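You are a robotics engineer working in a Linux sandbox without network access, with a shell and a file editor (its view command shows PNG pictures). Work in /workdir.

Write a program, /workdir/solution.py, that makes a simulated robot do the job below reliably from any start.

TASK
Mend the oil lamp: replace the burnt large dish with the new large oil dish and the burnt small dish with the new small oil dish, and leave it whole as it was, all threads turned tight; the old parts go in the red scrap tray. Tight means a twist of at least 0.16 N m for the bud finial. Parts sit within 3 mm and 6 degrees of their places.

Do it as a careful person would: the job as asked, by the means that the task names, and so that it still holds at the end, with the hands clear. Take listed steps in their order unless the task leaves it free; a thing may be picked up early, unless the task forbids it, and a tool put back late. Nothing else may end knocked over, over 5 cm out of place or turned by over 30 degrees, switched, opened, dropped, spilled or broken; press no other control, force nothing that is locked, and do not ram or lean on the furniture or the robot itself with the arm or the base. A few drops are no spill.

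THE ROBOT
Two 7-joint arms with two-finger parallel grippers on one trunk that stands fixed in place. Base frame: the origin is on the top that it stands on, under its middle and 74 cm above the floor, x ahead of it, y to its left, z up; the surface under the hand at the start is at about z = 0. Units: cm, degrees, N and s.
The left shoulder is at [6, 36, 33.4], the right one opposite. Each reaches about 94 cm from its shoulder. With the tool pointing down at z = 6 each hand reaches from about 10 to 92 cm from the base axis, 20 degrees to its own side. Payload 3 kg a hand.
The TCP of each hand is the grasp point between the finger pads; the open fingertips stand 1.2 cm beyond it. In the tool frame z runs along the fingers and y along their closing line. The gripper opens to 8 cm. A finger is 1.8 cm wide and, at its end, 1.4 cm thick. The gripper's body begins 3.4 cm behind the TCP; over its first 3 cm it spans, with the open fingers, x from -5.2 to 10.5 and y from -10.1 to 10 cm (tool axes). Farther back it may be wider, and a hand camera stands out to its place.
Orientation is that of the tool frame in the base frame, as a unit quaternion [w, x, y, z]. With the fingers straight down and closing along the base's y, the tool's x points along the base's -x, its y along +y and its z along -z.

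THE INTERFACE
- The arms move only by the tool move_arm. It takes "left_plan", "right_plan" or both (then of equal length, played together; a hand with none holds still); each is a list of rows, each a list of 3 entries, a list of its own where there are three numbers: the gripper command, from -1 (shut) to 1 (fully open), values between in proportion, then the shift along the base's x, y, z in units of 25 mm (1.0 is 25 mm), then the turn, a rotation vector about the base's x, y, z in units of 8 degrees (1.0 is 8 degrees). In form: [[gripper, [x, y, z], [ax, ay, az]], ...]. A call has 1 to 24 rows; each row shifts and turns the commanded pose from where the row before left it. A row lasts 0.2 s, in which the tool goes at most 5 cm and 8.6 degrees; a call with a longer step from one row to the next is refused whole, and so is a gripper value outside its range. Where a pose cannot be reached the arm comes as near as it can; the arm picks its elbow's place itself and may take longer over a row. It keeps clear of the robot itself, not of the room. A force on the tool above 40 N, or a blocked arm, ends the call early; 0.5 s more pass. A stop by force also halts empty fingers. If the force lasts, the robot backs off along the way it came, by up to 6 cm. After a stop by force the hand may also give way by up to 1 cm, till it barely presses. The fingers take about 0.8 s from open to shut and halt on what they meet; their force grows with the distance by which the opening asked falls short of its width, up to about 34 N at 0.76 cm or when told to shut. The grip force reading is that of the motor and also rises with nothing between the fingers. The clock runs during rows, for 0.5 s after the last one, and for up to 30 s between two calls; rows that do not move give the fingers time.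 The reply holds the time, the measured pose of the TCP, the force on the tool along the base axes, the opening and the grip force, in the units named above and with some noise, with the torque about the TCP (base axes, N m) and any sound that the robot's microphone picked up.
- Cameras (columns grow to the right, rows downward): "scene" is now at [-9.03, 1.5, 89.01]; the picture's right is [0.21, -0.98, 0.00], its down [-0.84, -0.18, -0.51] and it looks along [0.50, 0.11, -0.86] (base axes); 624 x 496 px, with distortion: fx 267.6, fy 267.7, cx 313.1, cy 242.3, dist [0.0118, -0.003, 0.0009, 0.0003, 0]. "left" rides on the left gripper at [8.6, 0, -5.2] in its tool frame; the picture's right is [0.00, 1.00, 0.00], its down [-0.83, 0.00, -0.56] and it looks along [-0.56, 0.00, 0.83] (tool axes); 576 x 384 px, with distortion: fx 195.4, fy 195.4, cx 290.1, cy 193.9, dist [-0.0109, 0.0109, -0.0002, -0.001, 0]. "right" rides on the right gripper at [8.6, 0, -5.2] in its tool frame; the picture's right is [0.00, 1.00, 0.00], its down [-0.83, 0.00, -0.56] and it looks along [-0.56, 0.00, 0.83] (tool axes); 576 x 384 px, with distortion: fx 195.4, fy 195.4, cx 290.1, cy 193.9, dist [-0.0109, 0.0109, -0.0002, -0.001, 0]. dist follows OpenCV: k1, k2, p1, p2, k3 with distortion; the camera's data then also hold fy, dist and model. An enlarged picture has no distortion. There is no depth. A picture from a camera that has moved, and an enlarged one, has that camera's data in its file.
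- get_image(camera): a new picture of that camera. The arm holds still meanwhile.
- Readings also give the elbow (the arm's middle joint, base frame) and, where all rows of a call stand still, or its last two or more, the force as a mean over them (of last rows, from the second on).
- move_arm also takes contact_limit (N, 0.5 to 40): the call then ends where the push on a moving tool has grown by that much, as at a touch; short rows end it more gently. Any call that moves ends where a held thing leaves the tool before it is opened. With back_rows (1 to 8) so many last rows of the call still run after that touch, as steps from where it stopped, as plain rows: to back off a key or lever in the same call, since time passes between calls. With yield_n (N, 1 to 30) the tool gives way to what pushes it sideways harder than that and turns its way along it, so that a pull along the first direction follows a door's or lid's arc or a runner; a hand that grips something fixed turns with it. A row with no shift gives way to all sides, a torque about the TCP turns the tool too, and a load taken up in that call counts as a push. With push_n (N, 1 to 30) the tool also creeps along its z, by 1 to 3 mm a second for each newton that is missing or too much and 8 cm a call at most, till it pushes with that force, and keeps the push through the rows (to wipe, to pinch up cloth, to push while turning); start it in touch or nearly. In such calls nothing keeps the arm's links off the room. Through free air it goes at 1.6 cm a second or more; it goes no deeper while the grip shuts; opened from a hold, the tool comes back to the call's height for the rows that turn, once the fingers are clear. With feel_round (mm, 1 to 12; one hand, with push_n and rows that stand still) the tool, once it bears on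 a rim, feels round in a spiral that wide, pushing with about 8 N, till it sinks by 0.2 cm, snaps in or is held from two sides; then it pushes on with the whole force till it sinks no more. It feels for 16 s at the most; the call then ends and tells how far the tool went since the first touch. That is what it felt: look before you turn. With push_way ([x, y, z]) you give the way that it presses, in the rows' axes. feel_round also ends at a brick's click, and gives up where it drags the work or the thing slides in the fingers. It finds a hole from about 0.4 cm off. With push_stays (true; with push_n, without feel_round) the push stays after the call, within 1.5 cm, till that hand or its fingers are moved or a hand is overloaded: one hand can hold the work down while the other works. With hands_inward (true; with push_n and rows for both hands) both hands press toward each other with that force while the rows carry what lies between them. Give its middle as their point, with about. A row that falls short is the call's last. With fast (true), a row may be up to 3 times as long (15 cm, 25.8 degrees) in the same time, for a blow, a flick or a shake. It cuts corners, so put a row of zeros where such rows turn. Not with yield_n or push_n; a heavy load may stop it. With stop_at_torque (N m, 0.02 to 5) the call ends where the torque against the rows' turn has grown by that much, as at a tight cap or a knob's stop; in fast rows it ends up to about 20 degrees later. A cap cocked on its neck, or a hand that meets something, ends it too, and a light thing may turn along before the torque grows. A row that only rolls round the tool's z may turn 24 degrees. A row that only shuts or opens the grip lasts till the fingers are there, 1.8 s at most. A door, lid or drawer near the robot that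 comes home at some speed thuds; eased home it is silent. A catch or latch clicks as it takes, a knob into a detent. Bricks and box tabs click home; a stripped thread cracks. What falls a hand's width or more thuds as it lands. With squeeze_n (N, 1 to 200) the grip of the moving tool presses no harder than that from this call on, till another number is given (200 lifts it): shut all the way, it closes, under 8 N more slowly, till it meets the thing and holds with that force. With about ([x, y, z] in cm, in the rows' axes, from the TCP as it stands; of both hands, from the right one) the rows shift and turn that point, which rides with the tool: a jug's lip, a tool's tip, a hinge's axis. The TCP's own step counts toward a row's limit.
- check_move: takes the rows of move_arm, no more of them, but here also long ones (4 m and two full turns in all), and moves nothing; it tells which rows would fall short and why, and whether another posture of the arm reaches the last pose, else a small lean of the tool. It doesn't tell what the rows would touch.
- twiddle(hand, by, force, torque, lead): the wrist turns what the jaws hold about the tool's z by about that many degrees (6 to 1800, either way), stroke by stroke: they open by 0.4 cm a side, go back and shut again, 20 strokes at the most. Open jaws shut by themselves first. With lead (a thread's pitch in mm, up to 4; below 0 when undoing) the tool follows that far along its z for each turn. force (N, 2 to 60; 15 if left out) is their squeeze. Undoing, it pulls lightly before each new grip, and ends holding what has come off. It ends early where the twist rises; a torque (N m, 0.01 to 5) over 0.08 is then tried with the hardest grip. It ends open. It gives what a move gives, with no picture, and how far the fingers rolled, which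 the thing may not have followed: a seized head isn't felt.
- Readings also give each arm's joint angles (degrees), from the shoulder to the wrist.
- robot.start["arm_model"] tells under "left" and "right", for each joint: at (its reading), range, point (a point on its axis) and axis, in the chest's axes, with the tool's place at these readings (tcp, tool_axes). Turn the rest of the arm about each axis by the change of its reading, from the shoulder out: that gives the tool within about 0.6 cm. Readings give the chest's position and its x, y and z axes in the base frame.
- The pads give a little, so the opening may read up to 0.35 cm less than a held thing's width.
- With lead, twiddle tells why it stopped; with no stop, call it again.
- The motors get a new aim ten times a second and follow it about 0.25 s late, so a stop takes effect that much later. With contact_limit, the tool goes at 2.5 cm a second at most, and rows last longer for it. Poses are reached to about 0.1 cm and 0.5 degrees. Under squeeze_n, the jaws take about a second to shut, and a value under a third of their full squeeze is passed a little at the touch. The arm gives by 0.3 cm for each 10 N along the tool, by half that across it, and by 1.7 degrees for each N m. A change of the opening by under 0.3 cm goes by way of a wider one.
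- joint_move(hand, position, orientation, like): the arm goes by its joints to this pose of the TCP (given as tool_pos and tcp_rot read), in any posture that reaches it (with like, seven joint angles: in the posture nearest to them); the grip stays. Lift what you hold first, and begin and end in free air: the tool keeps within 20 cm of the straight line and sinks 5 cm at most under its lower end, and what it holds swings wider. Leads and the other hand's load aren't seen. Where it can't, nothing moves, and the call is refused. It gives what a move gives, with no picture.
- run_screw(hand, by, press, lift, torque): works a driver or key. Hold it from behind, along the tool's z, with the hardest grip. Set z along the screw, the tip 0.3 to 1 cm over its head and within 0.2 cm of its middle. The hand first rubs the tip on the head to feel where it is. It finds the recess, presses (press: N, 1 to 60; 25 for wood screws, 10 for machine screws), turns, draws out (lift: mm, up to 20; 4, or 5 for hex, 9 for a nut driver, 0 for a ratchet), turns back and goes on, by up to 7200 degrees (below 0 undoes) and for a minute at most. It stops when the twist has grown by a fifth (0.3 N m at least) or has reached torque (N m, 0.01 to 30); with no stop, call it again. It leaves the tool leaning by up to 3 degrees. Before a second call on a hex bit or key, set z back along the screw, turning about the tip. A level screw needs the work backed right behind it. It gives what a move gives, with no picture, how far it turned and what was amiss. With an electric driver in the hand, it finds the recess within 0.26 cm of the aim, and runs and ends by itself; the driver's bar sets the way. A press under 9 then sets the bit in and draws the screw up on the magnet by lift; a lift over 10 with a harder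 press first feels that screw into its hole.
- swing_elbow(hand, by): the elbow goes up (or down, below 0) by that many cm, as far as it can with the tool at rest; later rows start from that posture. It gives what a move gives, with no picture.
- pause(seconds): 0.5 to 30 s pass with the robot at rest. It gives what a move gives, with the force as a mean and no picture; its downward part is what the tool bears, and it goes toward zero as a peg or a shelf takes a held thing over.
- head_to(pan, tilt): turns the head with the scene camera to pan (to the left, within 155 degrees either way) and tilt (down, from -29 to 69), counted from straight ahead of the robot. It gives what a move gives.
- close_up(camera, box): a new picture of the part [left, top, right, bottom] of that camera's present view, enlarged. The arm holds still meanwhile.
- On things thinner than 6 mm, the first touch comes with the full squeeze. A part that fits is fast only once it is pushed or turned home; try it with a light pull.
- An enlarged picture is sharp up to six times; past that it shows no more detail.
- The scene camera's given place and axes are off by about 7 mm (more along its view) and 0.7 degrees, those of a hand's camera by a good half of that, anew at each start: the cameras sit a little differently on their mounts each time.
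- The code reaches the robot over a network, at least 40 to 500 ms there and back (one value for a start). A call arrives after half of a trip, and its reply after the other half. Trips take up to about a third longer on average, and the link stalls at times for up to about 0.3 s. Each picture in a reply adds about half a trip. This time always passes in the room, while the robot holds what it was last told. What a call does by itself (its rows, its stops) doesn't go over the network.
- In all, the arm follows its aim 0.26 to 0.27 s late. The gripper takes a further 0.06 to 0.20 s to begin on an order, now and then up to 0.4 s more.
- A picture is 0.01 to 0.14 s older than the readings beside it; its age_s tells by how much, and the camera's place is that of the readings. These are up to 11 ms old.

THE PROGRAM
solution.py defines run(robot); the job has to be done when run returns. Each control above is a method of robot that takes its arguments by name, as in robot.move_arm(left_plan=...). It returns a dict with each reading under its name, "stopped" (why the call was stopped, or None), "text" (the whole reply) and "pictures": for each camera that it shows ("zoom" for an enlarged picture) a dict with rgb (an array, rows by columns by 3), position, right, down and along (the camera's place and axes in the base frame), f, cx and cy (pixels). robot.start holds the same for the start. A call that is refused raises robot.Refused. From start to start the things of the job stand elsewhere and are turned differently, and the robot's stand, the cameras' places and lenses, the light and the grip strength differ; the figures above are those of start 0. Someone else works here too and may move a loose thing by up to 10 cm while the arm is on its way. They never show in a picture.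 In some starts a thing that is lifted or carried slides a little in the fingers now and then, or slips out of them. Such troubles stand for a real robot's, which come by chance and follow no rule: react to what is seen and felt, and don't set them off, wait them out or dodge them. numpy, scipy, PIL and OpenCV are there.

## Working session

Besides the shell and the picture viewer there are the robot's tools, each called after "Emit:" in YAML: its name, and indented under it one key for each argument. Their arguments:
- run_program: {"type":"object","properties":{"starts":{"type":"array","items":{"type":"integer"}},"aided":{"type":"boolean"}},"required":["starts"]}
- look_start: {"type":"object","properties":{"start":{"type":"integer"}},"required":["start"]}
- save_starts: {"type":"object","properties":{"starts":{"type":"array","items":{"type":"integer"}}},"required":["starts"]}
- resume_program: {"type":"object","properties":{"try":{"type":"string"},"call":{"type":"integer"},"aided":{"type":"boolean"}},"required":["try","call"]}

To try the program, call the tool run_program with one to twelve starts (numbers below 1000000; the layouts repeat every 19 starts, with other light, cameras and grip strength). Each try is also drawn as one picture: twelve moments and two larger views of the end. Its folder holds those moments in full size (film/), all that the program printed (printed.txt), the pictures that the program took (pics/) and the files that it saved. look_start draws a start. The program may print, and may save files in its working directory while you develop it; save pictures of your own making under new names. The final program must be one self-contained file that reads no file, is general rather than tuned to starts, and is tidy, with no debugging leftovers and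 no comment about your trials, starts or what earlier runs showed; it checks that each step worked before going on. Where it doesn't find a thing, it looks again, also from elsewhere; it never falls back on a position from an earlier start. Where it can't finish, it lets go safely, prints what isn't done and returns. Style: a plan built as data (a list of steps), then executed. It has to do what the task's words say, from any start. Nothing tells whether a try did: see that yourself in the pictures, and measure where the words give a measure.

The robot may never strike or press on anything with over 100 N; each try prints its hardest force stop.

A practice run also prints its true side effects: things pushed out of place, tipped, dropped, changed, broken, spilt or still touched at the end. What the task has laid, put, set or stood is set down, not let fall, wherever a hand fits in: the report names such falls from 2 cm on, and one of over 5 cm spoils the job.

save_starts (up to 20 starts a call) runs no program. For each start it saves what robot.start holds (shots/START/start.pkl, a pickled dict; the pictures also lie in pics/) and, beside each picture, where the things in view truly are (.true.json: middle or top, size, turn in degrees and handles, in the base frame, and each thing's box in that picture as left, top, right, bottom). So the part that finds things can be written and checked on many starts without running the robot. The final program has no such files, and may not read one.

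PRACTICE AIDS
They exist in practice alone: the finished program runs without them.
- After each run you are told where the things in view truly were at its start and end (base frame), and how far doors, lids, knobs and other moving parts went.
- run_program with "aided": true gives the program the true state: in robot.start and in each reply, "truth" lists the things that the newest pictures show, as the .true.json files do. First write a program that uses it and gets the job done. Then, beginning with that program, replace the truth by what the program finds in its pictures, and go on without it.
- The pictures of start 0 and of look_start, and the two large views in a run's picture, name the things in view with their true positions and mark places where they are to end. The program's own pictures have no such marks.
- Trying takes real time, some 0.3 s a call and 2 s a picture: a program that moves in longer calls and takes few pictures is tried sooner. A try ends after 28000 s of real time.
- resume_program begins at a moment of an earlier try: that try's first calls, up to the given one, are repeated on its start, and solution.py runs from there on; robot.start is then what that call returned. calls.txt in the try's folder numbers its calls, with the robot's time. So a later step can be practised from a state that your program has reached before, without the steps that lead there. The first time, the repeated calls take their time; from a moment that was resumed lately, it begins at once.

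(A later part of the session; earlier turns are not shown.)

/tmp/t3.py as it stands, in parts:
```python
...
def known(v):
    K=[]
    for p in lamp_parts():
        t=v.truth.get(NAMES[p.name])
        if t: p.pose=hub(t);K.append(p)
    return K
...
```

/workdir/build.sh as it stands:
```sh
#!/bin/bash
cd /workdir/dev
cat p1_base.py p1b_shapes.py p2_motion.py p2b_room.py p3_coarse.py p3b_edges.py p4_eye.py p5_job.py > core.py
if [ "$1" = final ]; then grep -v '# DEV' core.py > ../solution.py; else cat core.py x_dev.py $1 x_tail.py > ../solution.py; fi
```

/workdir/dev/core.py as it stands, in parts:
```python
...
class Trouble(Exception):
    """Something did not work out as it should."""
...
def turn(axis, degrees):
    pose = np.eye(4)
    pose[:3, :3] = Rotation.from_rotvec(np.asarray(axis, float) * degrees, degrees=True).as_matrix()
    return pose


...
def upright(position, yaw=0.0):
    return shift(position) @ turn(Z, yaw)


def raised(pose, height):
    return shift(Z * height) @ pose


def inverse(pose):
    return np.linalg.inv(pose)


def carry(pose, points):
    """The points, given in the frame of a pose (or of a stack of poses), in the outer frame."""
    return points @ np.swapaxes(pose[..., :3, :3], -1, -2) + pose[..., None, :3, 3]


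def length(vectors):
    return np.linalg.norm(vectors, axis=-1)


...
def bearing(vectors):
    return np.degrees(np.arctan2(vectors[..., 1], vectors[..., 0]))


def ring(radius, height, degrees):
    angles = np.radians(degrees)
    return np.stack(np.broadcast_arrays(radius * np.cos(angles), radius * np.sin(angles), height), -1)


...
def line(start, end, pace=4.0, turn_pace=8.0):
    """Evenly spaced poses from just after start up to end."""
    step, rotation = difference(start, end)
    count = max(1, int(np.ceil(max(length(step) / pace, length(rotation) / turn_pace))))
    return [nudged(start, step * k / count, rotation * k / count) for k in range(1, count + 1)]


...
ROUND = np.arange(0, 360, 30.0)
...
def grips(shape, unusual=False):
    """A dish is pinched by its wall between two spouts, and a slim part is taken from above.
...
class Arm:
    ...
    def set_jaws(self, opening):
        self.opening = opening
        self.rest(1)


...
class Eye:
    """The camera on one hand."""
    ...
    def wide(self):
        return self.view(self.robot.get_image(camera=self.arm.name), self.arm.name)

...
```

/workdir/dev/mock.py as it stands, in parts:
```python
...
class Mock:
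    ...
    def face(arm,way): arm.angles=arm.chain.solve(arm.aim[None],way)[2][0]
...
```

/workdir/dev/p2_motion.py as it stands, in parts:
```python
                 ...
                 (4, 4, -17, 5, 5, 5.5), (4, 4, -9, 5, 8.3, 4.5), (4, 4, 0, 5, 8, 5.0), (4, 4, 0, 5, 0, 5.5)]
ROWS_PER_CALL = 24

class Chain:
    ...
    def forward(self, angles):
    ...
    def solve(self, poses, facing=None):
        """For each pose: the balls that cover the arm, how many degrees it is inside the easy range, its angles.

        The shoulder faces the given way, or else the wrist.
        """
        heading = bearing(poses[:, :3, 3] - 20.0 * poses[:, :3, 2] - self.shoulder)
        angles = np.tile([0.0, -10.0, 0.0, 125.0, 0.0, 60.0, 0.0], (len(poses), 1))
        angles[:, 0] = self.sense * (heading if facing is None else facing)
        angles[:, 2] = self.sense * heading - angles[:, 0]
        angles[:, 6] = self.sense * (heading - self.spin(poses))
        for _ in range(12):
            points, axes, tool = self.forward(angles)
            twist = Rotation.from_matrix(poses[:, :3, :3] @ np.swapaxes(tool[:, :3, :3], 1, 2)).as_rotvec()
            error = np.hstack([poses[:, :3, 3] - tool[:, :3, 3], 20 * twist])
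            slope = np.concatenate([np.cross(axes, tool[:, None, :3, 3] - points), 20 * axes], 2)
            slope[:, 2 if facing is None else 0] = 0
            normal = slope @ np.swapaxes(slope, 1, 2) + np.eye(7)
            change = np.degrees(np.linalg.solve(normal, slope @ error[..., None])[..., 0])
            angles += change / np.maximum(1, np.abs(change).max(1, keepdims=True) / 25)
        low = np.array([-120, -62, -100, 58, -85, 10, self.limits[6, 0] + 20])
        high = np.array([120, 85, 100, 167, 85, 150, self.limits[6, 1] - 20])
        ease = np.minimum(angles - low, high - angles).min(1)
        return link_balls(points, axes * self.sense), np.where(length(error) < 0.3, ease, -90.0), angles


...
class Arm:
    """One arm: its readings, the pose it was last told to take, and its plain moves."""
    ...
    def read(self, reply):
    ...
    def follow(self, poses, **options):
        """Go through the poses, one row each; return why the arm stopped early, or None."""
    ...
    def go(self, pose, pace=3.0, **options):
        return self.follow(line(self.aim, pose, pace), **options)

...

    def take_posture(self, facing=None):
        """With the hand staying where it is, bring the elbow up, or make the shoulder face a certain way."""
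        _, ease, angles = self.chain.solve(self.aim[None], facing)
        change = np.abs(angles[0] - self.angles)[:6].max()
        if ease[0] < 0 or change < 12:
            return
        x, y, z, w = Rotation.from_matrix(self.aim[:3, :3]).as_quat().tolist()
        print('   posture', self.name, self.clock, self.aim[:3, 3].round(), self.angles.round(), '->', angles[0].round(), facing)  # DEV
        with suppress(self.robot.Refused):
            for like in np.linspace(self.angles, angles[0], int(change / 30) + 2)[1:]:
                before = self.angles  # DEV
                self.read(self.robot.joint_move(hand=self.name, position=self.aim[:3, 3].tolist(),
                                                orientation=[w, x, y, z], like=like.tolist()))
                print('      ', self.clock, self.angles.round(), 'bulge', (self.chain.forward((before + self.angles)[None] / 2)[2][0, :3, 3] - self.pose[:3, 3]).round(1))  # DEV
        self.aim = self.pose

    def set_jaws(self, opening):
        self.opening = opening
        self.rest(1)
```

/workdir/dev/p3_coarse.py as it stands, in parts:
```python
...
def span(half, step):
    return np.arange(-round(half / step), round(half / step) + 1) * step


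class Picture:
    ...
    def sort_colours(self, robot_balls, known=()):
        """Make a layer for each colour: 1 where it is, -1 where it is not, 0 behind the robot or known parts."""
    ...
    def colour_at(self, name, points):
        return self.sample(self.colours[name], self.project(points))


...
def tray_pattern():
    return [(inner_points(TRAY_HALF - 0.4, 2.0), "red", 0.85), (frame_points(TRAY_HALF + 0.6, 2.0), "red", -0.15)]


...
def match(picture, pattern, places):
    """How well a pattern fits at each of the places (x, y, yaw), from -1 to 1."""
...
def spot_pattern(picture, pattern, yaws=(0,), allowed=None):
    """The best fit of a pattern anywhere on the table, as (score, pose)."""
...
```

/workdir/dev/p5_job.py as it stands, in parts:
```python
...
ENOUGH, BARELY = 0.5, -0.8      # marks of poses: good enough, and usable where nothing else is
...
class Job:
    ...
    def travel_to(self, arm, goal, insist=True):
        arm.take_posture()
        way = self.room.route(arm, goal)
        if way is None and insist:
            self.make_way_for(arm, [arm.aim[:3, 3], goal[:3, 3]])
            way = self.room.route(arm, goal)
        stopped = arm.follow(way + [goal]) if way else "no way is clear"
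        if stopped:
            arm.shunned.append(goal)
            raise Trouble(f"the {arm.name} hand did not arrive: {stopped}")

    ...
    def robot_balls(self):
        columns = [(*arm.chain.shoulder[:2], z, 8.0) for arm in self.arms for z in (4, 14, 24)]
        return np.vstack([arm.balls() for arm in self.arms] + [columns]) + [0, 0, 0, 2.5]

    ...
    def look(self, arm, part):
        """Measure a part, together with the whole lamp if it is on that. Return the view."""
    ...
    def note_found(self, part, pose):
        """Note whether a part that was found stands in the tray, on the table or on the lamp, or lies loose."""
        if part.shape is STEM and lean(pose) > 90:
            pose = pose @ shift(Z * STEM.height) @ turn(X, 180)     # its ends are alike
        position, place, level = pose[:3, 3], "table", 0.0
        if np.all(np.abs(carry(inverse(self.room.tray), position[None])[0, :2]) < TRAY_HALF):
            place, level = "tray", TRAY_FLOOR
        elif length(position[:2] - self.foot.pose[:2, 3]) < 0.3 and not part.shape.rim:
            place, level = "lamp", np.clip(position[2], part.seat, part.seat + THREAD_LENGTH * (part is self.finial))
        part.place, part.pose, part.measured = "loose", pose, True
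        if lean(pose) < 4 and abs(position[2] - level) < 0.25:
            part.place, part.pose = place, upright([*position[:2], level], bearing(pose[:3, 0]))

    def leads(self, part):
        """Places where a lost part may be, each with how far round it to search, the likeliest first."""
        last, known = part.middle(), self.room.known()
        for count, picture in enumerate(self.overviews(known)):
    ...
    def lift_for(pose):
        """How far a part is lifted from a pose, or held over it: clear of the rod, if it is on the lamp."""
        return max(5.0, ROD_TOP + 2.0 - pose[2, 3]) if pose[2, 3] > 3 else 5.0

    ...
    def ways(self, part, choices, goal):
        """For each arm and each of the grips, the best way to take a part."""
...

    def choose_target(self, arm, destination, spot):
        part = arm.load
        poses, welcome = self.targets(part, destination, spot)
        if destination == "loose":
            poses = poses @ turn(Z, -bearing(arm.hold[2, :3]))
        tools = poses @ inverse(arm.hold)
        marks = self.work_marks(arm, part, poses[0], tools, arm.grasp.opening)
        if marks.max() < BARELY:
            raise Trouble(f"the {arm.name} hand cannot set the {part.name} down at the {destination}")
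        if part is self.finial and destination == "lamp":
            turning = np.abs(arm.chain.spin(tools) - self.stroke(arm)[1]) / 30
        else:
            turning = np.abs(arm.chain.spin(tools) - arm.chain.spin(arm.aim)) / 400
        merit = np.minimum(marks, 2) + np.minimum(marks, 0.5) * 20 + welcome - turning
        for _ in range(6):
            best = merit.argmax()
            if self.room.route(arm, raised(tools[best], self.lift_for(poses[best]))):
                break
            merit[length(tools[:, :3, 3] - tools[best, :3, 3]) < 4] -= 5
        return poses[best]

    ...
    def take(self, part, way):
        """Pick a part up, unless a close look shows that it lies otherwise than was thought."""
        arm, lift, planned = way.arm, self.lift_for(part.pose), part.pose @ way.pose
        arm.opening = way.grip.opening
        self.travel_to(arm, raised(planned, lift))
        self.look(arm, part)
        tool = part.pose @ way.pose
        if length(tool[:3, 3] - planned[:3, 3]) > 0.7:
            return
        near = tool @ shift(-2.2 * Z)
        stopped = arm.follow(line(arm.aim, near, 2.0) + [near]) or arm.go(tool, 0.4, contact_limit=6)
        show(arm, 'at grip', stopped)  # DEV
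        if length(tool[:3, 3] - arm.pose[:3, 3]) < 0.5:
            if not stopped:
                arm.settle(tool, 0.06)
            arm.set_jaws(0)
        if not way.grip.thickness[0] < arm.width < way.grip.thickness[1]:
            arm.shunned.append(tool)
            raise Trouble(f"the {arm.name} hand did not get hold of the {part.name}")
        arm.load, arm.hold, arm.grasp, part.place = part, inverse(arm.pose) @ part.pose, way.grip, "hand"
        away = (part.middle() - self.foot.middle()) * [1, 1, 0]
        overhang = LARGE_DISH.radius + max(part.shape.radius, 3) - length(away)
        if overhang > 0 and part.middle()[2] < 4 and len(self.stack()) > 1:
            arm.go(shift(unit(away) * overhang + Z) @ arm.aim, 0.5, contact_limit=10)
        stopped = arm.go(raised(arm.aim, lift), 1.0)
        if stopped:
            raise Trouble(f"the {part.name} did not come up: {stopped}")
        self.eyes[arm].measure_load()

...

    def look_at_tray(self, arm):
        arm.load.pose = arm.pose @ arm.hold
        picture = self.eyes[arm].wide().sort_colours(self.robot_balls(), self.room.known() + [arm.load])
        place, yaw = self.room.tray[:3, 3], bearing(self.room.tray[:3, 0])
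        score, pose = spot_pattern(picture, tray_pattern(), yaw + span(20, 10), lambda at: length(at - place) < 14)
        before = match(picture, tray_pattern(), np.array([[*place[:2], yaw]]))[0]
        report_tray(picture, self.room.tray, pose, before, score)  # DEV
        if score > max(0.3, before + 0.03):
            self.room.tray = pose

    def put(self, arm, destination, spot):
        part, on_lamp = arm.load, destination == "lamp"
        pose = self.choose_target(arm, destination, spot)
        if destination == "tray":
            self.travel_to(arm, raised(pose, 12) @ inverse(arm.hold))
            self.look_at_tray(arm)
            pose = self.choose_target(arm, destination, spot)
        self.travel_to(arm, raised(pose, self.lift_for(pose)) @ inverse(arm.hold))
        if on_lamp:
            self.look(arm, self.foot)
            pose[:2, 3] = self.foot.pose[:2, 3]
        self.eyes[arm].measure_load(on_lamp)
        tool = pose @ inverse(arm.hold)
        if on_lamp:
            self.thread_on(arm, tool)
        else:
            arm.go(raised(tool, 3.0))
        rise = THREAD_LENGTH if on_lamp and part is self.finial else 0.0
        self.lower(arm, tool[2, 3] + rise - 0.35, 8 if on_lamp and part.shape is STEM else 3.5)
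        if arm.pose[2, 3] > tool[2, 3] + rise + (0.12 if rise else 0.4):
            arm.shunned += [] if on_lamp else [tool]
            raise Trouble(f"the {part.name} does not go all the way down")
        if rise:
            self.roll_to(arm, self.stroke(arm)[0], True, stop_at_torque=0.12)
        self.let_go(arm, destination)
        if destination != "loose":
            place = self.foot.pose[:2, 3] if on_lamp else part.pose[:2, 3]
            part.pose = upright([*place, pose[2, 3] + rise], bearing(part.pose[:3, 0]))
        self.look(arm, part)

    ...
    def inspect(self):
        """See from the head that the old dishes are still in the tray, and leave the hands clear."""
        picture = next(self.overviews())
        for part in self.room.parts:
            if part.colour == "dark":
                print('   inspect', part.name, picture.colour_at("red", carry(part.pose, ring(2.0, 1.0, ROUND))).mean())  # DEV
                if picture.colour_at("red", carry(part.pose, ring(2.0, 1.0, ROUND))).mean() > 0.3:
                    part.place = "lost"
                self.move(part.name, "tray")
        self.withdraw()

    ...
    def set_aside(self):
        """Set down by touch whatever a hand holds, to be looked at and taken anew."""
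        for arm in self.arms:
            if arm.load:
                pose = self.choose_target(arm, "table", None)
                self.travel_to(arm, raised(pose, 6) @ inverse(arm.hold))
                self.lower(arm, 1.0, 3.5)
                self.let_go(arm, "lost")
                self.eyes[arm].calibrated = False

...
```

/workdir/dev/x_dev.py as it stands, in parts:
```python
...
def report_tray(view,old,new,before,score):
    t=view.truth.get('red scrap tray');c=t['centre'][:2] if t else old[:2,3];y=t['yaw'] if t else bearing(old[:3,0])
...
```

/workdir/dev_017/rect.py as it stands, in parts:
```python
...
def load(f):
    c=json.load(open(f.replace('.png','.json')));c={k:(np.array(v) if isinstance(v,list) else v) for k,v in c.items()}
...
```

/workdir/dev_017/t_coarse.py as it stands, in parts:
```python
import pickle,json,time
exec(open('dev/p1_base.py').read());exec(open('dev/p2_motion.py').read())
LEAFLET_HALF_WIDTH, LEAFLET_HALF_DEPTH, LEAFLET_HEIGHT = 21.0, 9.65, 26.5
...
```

```bash
cd /workdir && awk '$1>670 && $1<700' runs/029_start10/angles.txt | tr -s ' '; python3 - <<'E'
p='dev/p2_motion.py';s=open(p).read()
a=s.index('    def take_posture(');b=s.index('    def set_jaws')
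s=s[:a]+'''    def take_posture(self, facing=None):
        """With the hand at rest in free air, bring the elbow back up, or make the shoulder face a certain way."""
        _, ease, angles = self.chain.solve(self.aim[None], facing)
        change = np.abs(angles[0] - self.angles)[:6].max()
        if ease[0] < -20 or change < (18 if facing is None else 10):
            return
        if change > 70 and self.aim[2, 3] < 25:     # on a long swing the hand may sink a little
            self.go(raised(self.aim, 25 - self.aim[2, 3]))
            angles = self.chain.solve(self.aim[None], facing)[2]
        x, y, z, w = Rotation.from_matrix(self.aim[:3, :3]).as_quat().tolist()
        goal = dict(hand=self.name, position=self.aim[:3, 3].tolist(), orientation=[w, x, y, z])
        print('   posture', self.name, self.clock, self.aim[:3, 3].round(), self.angles.round(), '->', angles[0].round(), facing)  # DEV
        with suppress(self.robot.Refused):
            for like in np.linspace(self.angles, angles[0], int(change / 30) + 2)[1:]:
                before = self.angles  # DEV
                self.read(self.robot.joint_move(like=like.tolist(), **goal))
                self.aim = self.pose
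                print('      ', self.clock, self.angles.round(), 'bulge', (self.chain.forward((before + self.angles)[None] / 2)[2][0, :3, 3] - self.pose[:3, 3]).round(1))  # DEV

    def cross(self, poses):
        """Follow a long way through free air bit by bit, so that the elbow cannot stray far."""
        for first in range(0, len(poses), ROWS_PER_STRETCH):
            self.take_posture()
            stopped = self.follow(line(self.aim, poses[first]) + poses[first + 1:first + ROWS_PER_STRETCH])
            if stopped:
                return stopped
        return None

'''+s[b:]
s=s.replace("ROWS_PER_CALL = 24","ROWS_PER_CALL, ROWS_PER_STRETCH = 24, 9")
s=s.replace("self.limits[6, 0] + 20","self.limits[6, 0] + 35").replace("self.limits[6, 1] - 20","self.limits[6, 1] - 35")
open(p,'w').write(s)
p='dev/p5_job.py';s=open(p).read()
s=s.replace("""        arm.take_posture()
        way =""","""        way =""")
s=s.replace("stopped = arm.follow(way + [goal]) if way","stopped = arm.cross(way + [goal]) if way")
a=s.index('    def look_at_tray(');b=s.index('        self.travel_to(arm, raised(pose, self.lift_for(pose)) @ inverse(arm.hold))')
s=s[:a]+'''    def approach_tray(self, arm):
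        """Bring the load over the tray, and follow the tray if it stands elsewhere than was thought."""
        for height in (12, 15, 18, 22):
            self.travel_to(arm, raised(self.choose_target(arm, "tray"), height) @ inverse(arm.hold))
            arm.load.pose = arm.pose @ arm.hold
            picture = self.eyes[arm].wide().sort_colours(self.robot_balls(), self.room.known() + [arm.load])
            place, yaw = self.room.tray[:3, 3], bearing(self.room.tray[:3, 0])
            score, pose = spot_pattern(picture, tray_pattern(), yaw + span(20, 10), lambda at: length(at - place) < 14)
            before = match(picture, tray_pattern(), np.array([[*place[:2], yaw]]))[0]
            report_tray(picture, self.room.tray, pose, before, score)  # DEV
            if score > max(0.2, before + 0.03):
                self.room.tray = pose
            if score > 0.3 and length(self.room.tray[:3, 3] - place) < 2.5:
                return
        raise Trouble("the tray is not where it should be")

    def check_in_tray(self, picture, part):
        """Count a dish as lost if the picture shows the tray's floor in its place, or the table round it."""
        within = carry(part.pose, ring(2.0, 1.0, ROUND))
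        around = carry(part.pose, ring(part.shape.radius + 0.6, 1.5, ROUND))
        print('   in tray', part.name, picture.colour_at("red", within).mean(), picture.colour_at("wood", around).mean(), picture.colour_at("red", around).mean())  # DEV
        if (picture.colour_at("red", within).mean() > 0.3
                or picture.colour_at("wood", around).mean() > picture.colour_at("red", around).mean() + 0.5):
            part.place = "lost"

    def put(self, arm, destination, spot):
        part, on_lamp = arm.load, destination == "lamp"
        if destination == "tray":
            self.approach_tray(arm)
        pose = self.choose_target(arm, destination, spot)
'''+s[b:]
s=s.replace("""        self.look(arm, part)

    def move(""","""        self.look(arm, part)
        if destination == "tray":
            self.check_in_tray(self.eyes[arm].wide().sort_colours(self.robot_balls()), part)

    def move(""")
s=s.replace("def choose_target(self, arm, destination, spot):","def choose_target(self, arm, destination, spot=None):").replace('self.choose_target(arm, "table", None)','self.choose_target(arm, "table")')
a=s.index("                print('   inspect'");b=s.index('                self.move(part.name, "tray")')
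s=s[:a]+"                self.check_in_tray(picture, part)\n"+s[b:]
open(p,'w').write(s)
E
cat dev/mock.py
```

```text
671.4 right [ 52. -48. 33.] [ 18 -14 -30 132 -13 62 -7] dq 31 de 3.8 travel_to travel_to
673.7 right [ 37. -54. 36.] [ 2 -40 -28 147 -19 70 16] dq 31 de 11.2 travel_to travel_to
675.3 left [12. 71. 36.] [-38 -44 -36 147 -25 73 22] dq 42 de 15.4 travel_to travel_to
677.0 left [12. 71. 36.] [-58 -37 -19 148 -12 68 11] dq 21 de 7.3 travel_to travel_to
678.8 left [12. 71. 36.] [-78 -35 -2 148 -1 67 1] dq 2 de 0.7 travel_to travel_to
686.0 left [41. -6. 15.] [-76 -28 126 125 34 43 55] dq 125 de 11.6 travel_to travel_to
688.0 left [ 42. -15. 8.] [-84 -44 136 108 43 45 59] dq 138 de 13.5 travel_to travel_to
690.3 left [ 42. -15. 6.] [-86 -48 138 107 45 43 58] dq 140 de 13.8 take move
693.2 left [ 42. -15. 3.] [-87 -50 140 106 47 42 57] dq 141 de 14.0 go take
694.6 left [ 42. -15. 3.] [-87 -50 140 106 47 42 57] dq 142 de 13.8 settle take
695.9 left [ 42. -15. 3.] [-87 -50 140 106 47 42 57] dq 142 de 13.8 rest set_jaws
697.9 left [ 42. -15. 8.] [-84 -45 136 108 43 46 59] dq 139 de 13.4 go take
import sys,pickle,json,time,io,contextlib,traceback
sys.path.insert(0,'.')
import solution as S
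from solution import *
class Mock:
    Refused=KeyboardInterrupt
    def __init__(s,i):
        s.start=pickle.load(open(f'shots/{i}/start.pkl','rb'));s.mock={}
        for c in ('scene','left','right'):
            for t in json.load(open(f'shots/{i}/pics/000_{c}.true.json'))['things']: s.mock[t['name']]=t
        if 'lamp stem' not in s.mock:
            f=s.mock['oil lamp foot'];s.mock['lamp stem']=dict(name='lamp stem',centre=[*f['centre'][:2],7.5],yaw=0,foot_top_z=[4.7,10.3])
        s.t=0
        import glob
        s.real=[f for d in sorted(glob.glob(f'runs/0[1-9][0-9]_start{i}')) if d[5:8]>'016' for f in sorted(glob.glob(d+'/pics/0*_scene.png'))[1:2]]
    def get_image(s,camera):
        if camera=='scene' and s.real:
            from PIL import Image
            j=json.load(open(s.real[0][:-3]+'json'));j['rgb']=np.array(Image.open(s.real[0]).convert('RGB'));return {'pictures':{camera:j}}
        return {'pictures':{camera:s.start['pictures'][camera]}}
def setup(i,jitter=0):
    R=Mock(i);J=Job(R);R.low=9;rng=np.random.default_rng(jitter)
    def follow(arm,poses,**o):
        for a,b in zip([arm.aim]+poses,poses):
            d,w=difference(a,b);assert length(d)<=5 and length(w)<24
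        if len(poses)>3 and 'contact_limit' not in o: R.low=min(R.low,arm.chain.solve(np.array(poses))[1].min())
        R.t+=.2*len(poses)+.7*np.ceil(len(poses)/24);arm.aim=arm.pose=poses[-1];arm.angles=arm.chain.solve(arm.pose[None])[2][0]
        arm.width=arm.opening or (5.6 if arm.width==7 else np.mean(R.cur.shape.thickness) if arm.load is None else arm.width)
    def face(arm,way): arm.angles=arm.chain.solve(arm.aim[None],way)[2][0]
    S.Arm.face=face;S.Arm.follow=follow;S.show=S.dump=S.report=lambda *a:None
    S.Job.lower=lambda s,arm,h,push,fine=0:arm.go(raised(arm.aim,h+(.1 if fine else .35)-arm.aim[2,3]),.3)
    S.Job.tighten=lambda s:s.move('finial','lamp')
    def true(parts):
        for p in parts:
            if not p.measured: p.pose=hub(R.mock[NAMES[p.name]])
            p.measured=True
    S.Job.look=lambda s,arm,p:true([p])
    S.Eye.close=lambda *a:None;S.Eye.align=lambda *a:True;S.Eye.measure_load=lambda *a:None;S.Job.look_at_tray=lambda *a:None;S.Job.finial_rise=lambda *a:0
    S.camera_error=lambda v,p,w:true(p) or np.eye(4);S.support=lambda *a:1
    b0=J.robot_balls()
    if not R.real: J.robot_balls=lambda:b0
    S.spot_pattern=(lambda p,pat,y=(0,),a=None:(1,hub(R.mock['large oil dish'])) if abs(pat[0][0][0,0]-LARGE_DISH.rim+.9)<.01 and pat[0][1]=='brass' else spot_pattern(p,pat,y,a)) if i%19==0 else spot_pattern
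    sp=S.spot_pattern;S.spot_pattern=lambda p,pat,*a:(lambda r:(r[0]+.4*(pat[0][1]=="red"),r[1]))(sp(p,pat,*a))
    return R,J
def step(R,J,title,act,args):
    R.cur=J.parts[args[0] if args else 'finial'];buf=io.StringIO();fail=''
    try:
        with contextlib.redirect_stdout(buf): getattr(J,act.__name__)(*args)
    except Trouble as e: fail=f' FAIL {title}: {e}'
    L=[];[L.append(l) for l in buf.getvalue().split('\n') if l and l[0]!=' ' and l.rsplit(' ',1)[0] not in [x.rsplit(' ',1)[0] for x in L]]
    return ','.join(l.replace(R.cur.name+' ','').replace(' None','').replace('right','R').replace('left','L').replace(' lamp','').replace(' tray','').replace(' table','') for l in L),fail
def run_one(i):
    R,J=setup(i);out=f'{i}:'
    for st in PLAN[:-1]:
        o,fail=step(R,J,*st);out+='|'+o+fail
        if fail: break
    t=R.mock['leaflet'];L=J.room.leaflet
    if L is not None: out+=f" leaf {length(L[:2,3]-t['centre'][:2]):.1f}/{wrap(bearing(L[:3,0])-t['yaw']-90):.0f} side {J.room.walls[1][1]:.0f}"
    print(out.replace('|||||',''),f'T={R.t:.0f} e{R.low:.0f}',flush=True)
if __name__=='__main__':
    for i in (map(int,sys.argv[1:]) if sys.argv[1:] else range(19)): run_one(i)
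```

```bash
cd /workdir && sed -i 's/ROWS_PER_STRETCH = 24, 9/ROWS_PER_STRETCH = 24, 8/' dev/p2_motion.py && python3 - <<'E'
p='dev/mock.py';s=open(p).read()
s=s.replace("def face(arm,way):","def face(arm,way=None):").replace("S.Arm.face=face","S.Arm.take_posture=face").replace("S.Job.look_at_tray=lambda *a:None","S.Job.approach_tray=lambda s,arm:s.travel_to(arm,raised(s.choose_target(arm,'tray'),12)@inverse(arm.hold));S.Job.check_in_tray=lambda *a:None;S.Eye.wide=lambda s:type('P',(),dict(sort_colours=lambda *a:0))()")
s=s.replace("import solution as S","import os;os.environ['MOCK']='1'\nimport solution as S")
open(p,'w').write(s)
E
./build.sh; nproc; time ./mk.sh
```

```text
2
0:L 2.92|R 0.56|R 2.37|L 1.24|R 1.94|R 1.5,L 0.67|R 2.01 leaf 0.6/-0 side 64 T=384 e1
1:R 3.0|L 3.0|R 3.0|L 1.86|L 1.94|R 1.49|L 1.87 leaf 0.6/-1 side 108 T=338 e6
2:R 3.0|L 3.0|R 3.0|L 1.66|L 1.15|L 1.86|L 1.87 leaf 0.8/-1 side 110 T=312 e7
3:R 3.0|L 3.0|R 3.0|L 1.86|L 2.31|L 1.86|L 2.66 leaf 1.2/-0 side 93 T=304 e9
4:R 3.0|L 2.53|R 1.12|L 1.86|L 1.93|R 1.86|L 1.99 leaf 1.2/-0 side 105 T=345 e6
5:R 1.17|L 2.14|R 1.7|L [33. 21.  0.] 1.95,L 1.81|L 0.85|L 1.86|L 2.01 leaf 0.7/-1 side 99 T=312 e5
6:R 2.28|L 2.18|R 2.06|L 1.86|L 2.55|L 1.86|L 1.89 leaf 0.9/0 side 105 T=307 e5
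7:R 2.59|L 2.58|L 1.87|L 1.86|L 2.15|R 1.86|L 2.13 leaf 0.5/1 side 87 T=372 e5
8:R 1.8|L 2.09|L 1.84|L 1.86|L 1.98|L 1.86|L 2.42 leaf 1.5/-0 side 107 T=306 e5
9:R 3.0|L 2.68|R 1.57|L 1.86|L 1.93|L 1.86|L 2.01 leaf 0.4/-3 side 90 T=322 e4
10:L 2.91|L 2.0|R 2.57|L 1.86|L 1.59|R 1.86|L 3.0 leaf 0.1/-0 side 76 T=326 e7
11:R 2.67|L 3.0|R 3.0|L 1.86|L 2.29|L 1.86|L 2.13 leaf 1.1/1 side 93 T=316 e7
12:L 3.0|L 2.42|L 3.0|L 1.86|L 2.02|L 1.86|L 2.23 leaf 0.8/1 side 67 T=285 e4
13:R 3.0|L 3.0|R 2.53|L 1.86|L 2.3|L 1.36|L 3.0 leaf 0.6/0 side 106 T=305 e6
14:R 2.65|L 1.43|R 1.37|L 1.86|L 2.6|L 1.86|L 2.01 leaf 0.6/-0 side 101 T=319 e8
15:L [30.  9.  0.] 2.53,R 1.86|L 1.89|R 0.62|L 1.86|L 2.1|L 1.86|L 2.2 leaf 0.0/0 side 99 T=349 e3
16:L [33. 18.  0.] 1.81,R 1.86|L [42.  0.  0.] 2.09|L [36. 18.  0.] 2.1,R 1.86|L 1.86,R [36. 18.  0.] 1.21|L 1.56|L 1.86|L 2.19 leaf 0.1/0 side 96 T=470 e5
17:R 2.2|L 2.03|R 1.32|L 1.86|L 1.98|L 1.86|L 2.01 leaf 0.8/1 side 98 T=315 e2
18:R 0.7|L 2.17|R 1.27|L 1.86|L 2.1|L 1.86|L 2.01 leaf 0.2/0 side 97 T=318 e4
real	2m52.947s
user	4m33.347s
sys	0m25.314s
```

```bash
cd /workdir && grep -n twiddle runs/029_start22/calls.txt runs/029_start29/calls.txt; grep -A4 "head pan" runs/029_start22/log.txt | cut -c1-300; cat dev/core.py dev/x_dev.py > solution.py; cat >> solution.py <<'E'

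def run(robot):
    a=min([Arm(robot,n) for n in ('left','right')],key=lambda a:a.pose[2,3])
    a.set_jaws(0);a.follow([a.aim]*3,squeeze_n=200);out=[round(float(a.moment[2]),2)]
    for k in range(22):
        a.follow([a.aim@turn(Z,-1.0)]);out.append(round(float(a.moment[2]),2))
    print(a.width,out)
E
```

```text
runs/029_start22/calls.txt:287:287 488.9 s twiddle
runs/029_start29/calls.txt:300:300 514.7 s twiddle
head pan, tilt: [-22.6, 62.0]
fingers rolled: 11.0
strokes: 2
stopped: the twist at the wrist rose to the torque asked for
   v55 finial lamp sup 0.82 0.87 err [ 0.01 -0.03  0.  ] lean 0.0/0
```

Emit:
resume_program:
  try: "029_start22"
  call: 287

```text
start 22: the program ran to its end; ended at 511 s after 24 calls; force stops 0; side effects: ol bud is still touched; picture: runs/030_start22/film.png
truly, at the start (base frame, cm): oil lamp foot middle [39.5, -23.8, 5.7], turned -65.0 degrees; large oil dish middle [20.5, -11.4, 1.0], turned 178.0 degrees; lamp stem middle [39.5, -23.8, 7.5], turned -65.0 degrees; small oil dish middle [49.4, 8.7, 1.0], turned -157.0 degrees; bud finial middle [39.5, -23.8, 13.5], turned -65.0 degrees; burnt large dish middle [39.2, -23.9, 5.4], turned -65.0 degrees; burnt small dish middle [39.3, -23.9, 11.3], turned -65.0 degrees; scrap top [39.0, -51.0, 0.4], turned -90.0 degrees; red scrap tray middle [39.0, -51.0, 1.1], turned -90.0 degrees; leaflet middle [70.9, -27.1, 13.3], turned -91.0 degrees
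truly, at the end (base frame, cm): oil lamp foot middle [39.5, -23.8, 5.7], turned -65.0 degrees; large oil dish middle [39.6, -23.6, 5.4], turned 151.0 degrees; lamp stem middle [39.5, -23.8, 7.5], turned -82.0 degrees; small oil dish middle [39.5, -23.7, 11.3], turned 151.0 degrees; bud finial middle [39.5, -23.8, 13.5], turned -56.0 degrees; burnt large dish middle [44.3, -50.8, 1.4], turned -144.0 degrees; burnt small dish middle [31.3, -54.8, 1.4], turned -84.0 degrees; scrap top [39.0, -51.0, 0.4], turned -90.0 degrees; red scrap tray middle [39.0, -51.0, 1.1], turned -90.0 degrees; leaflet middle [70.9, -27.1, 13.3], turned -91.0 degrees
   STOP left 488.9 the twist at the wrist rose to the torque asked for []
   STOP right 488.9 the twist at the wrist rose to the torque asked for []
2.4 [0.06, -0.26, -0.27, -0.32, -0.38, -0.31, -0.3, -0.24, -0.16, -0.21, -0.26, -0.26, -0.19, -0.23, -0.22, -0.2, -0.2, -0.18, -0.14, -0.2, -0.19, -0.17, -0.14]
```

Emit:
resume_program:
  try: "029_start29"
  call: 300

```text
start 29: the program ran to its end; ended at 535 s after 24 calls; force stops 0; side effects: ol bud is still touched; picture: runs/031_start29/film.png
truly, at the start (base frame, cm): oil lamp foot middle [19.3, -10.0, 5.7], turned -85.0 degrees; large oil dish middle [18.4, 11.6, 1.0], turned -69.0 degrees; small oil dish middle [29.6, 35.1, 1.0], turned -119.0 degrees; bud finial middle [19.3, -10.0, 13.5], turned -85.0 degrees; burnt large dish middle [19.0, -10.0, 5.4], turned -85.0 degrees; burnt small dish middle [19.0, -10.0, 11.3], turned -85.0 degrees; scrap top [34.0, -36.0, 0.4], turned -90.0 degrees; leaflet middle [61.6, 0.6, 13.3], turned -73.0 degrees; red scrap tray middle [34.0, -36.0, 1.1], turned -90.0 degrees
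truly, at the end (base frame, cm): oil lamp foot middle [19.3, -10.0, 5.7], turned -84.0 degrees; large oil dish middle [18.9, -10.0, 5.4], turned -84.0 degrees; burnt large dish middle [39.5, -38.4, 1.4], turned 141.0 degrees; burnt small dish middle [26.5, -40.5, 1.4], turned -39.0 degrees; scrap top [34.0, -36.0, 0.4], turned -90.0 degrees; red scrap tray middle [34.0, -36.0, 1.1], turned -90.0 degrees; leaflet middle [61.6, 0.6, 13.3], turned -73.0 degrees
   STOP left 513.5 the twist at the wrist rose to the torque asked for []
   STOP right 513.5 the twist at the wrist rose to the torque asked for []
2.44 [0.0, -0.36, -0.37, -0.32, -0.2, -0.3, -0.29, -0.31, -0.28, -0.23, -0.21, -0.2, -0.24, -0.26, -0.18, -0.24, -0.14, -0.21, -0.18, -0.2, -0.18, -0.21, -0.17]
```

```bash
cd /workdir && python3 - <<'E'
p='dev/p5_job.py';s=open(p).read()
s=s.replace('''            part.place, part.pose = place, upright([*position[:2], level], bearing(pose[:3, 0]))

''','''            part.place, part.pose = place, upright([*position[:2], level], bearing(pose[:3, 0]))
        if part.place == "tray" and any(way.mark > ENOUGH for way in self.ways(part, grips(part.shape), position)):
            part.place = "loose"        # what fell into the tray is set down anew

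''')
open(p,'w').write(s)
E
./build.sh
```

```text
(no output)
```

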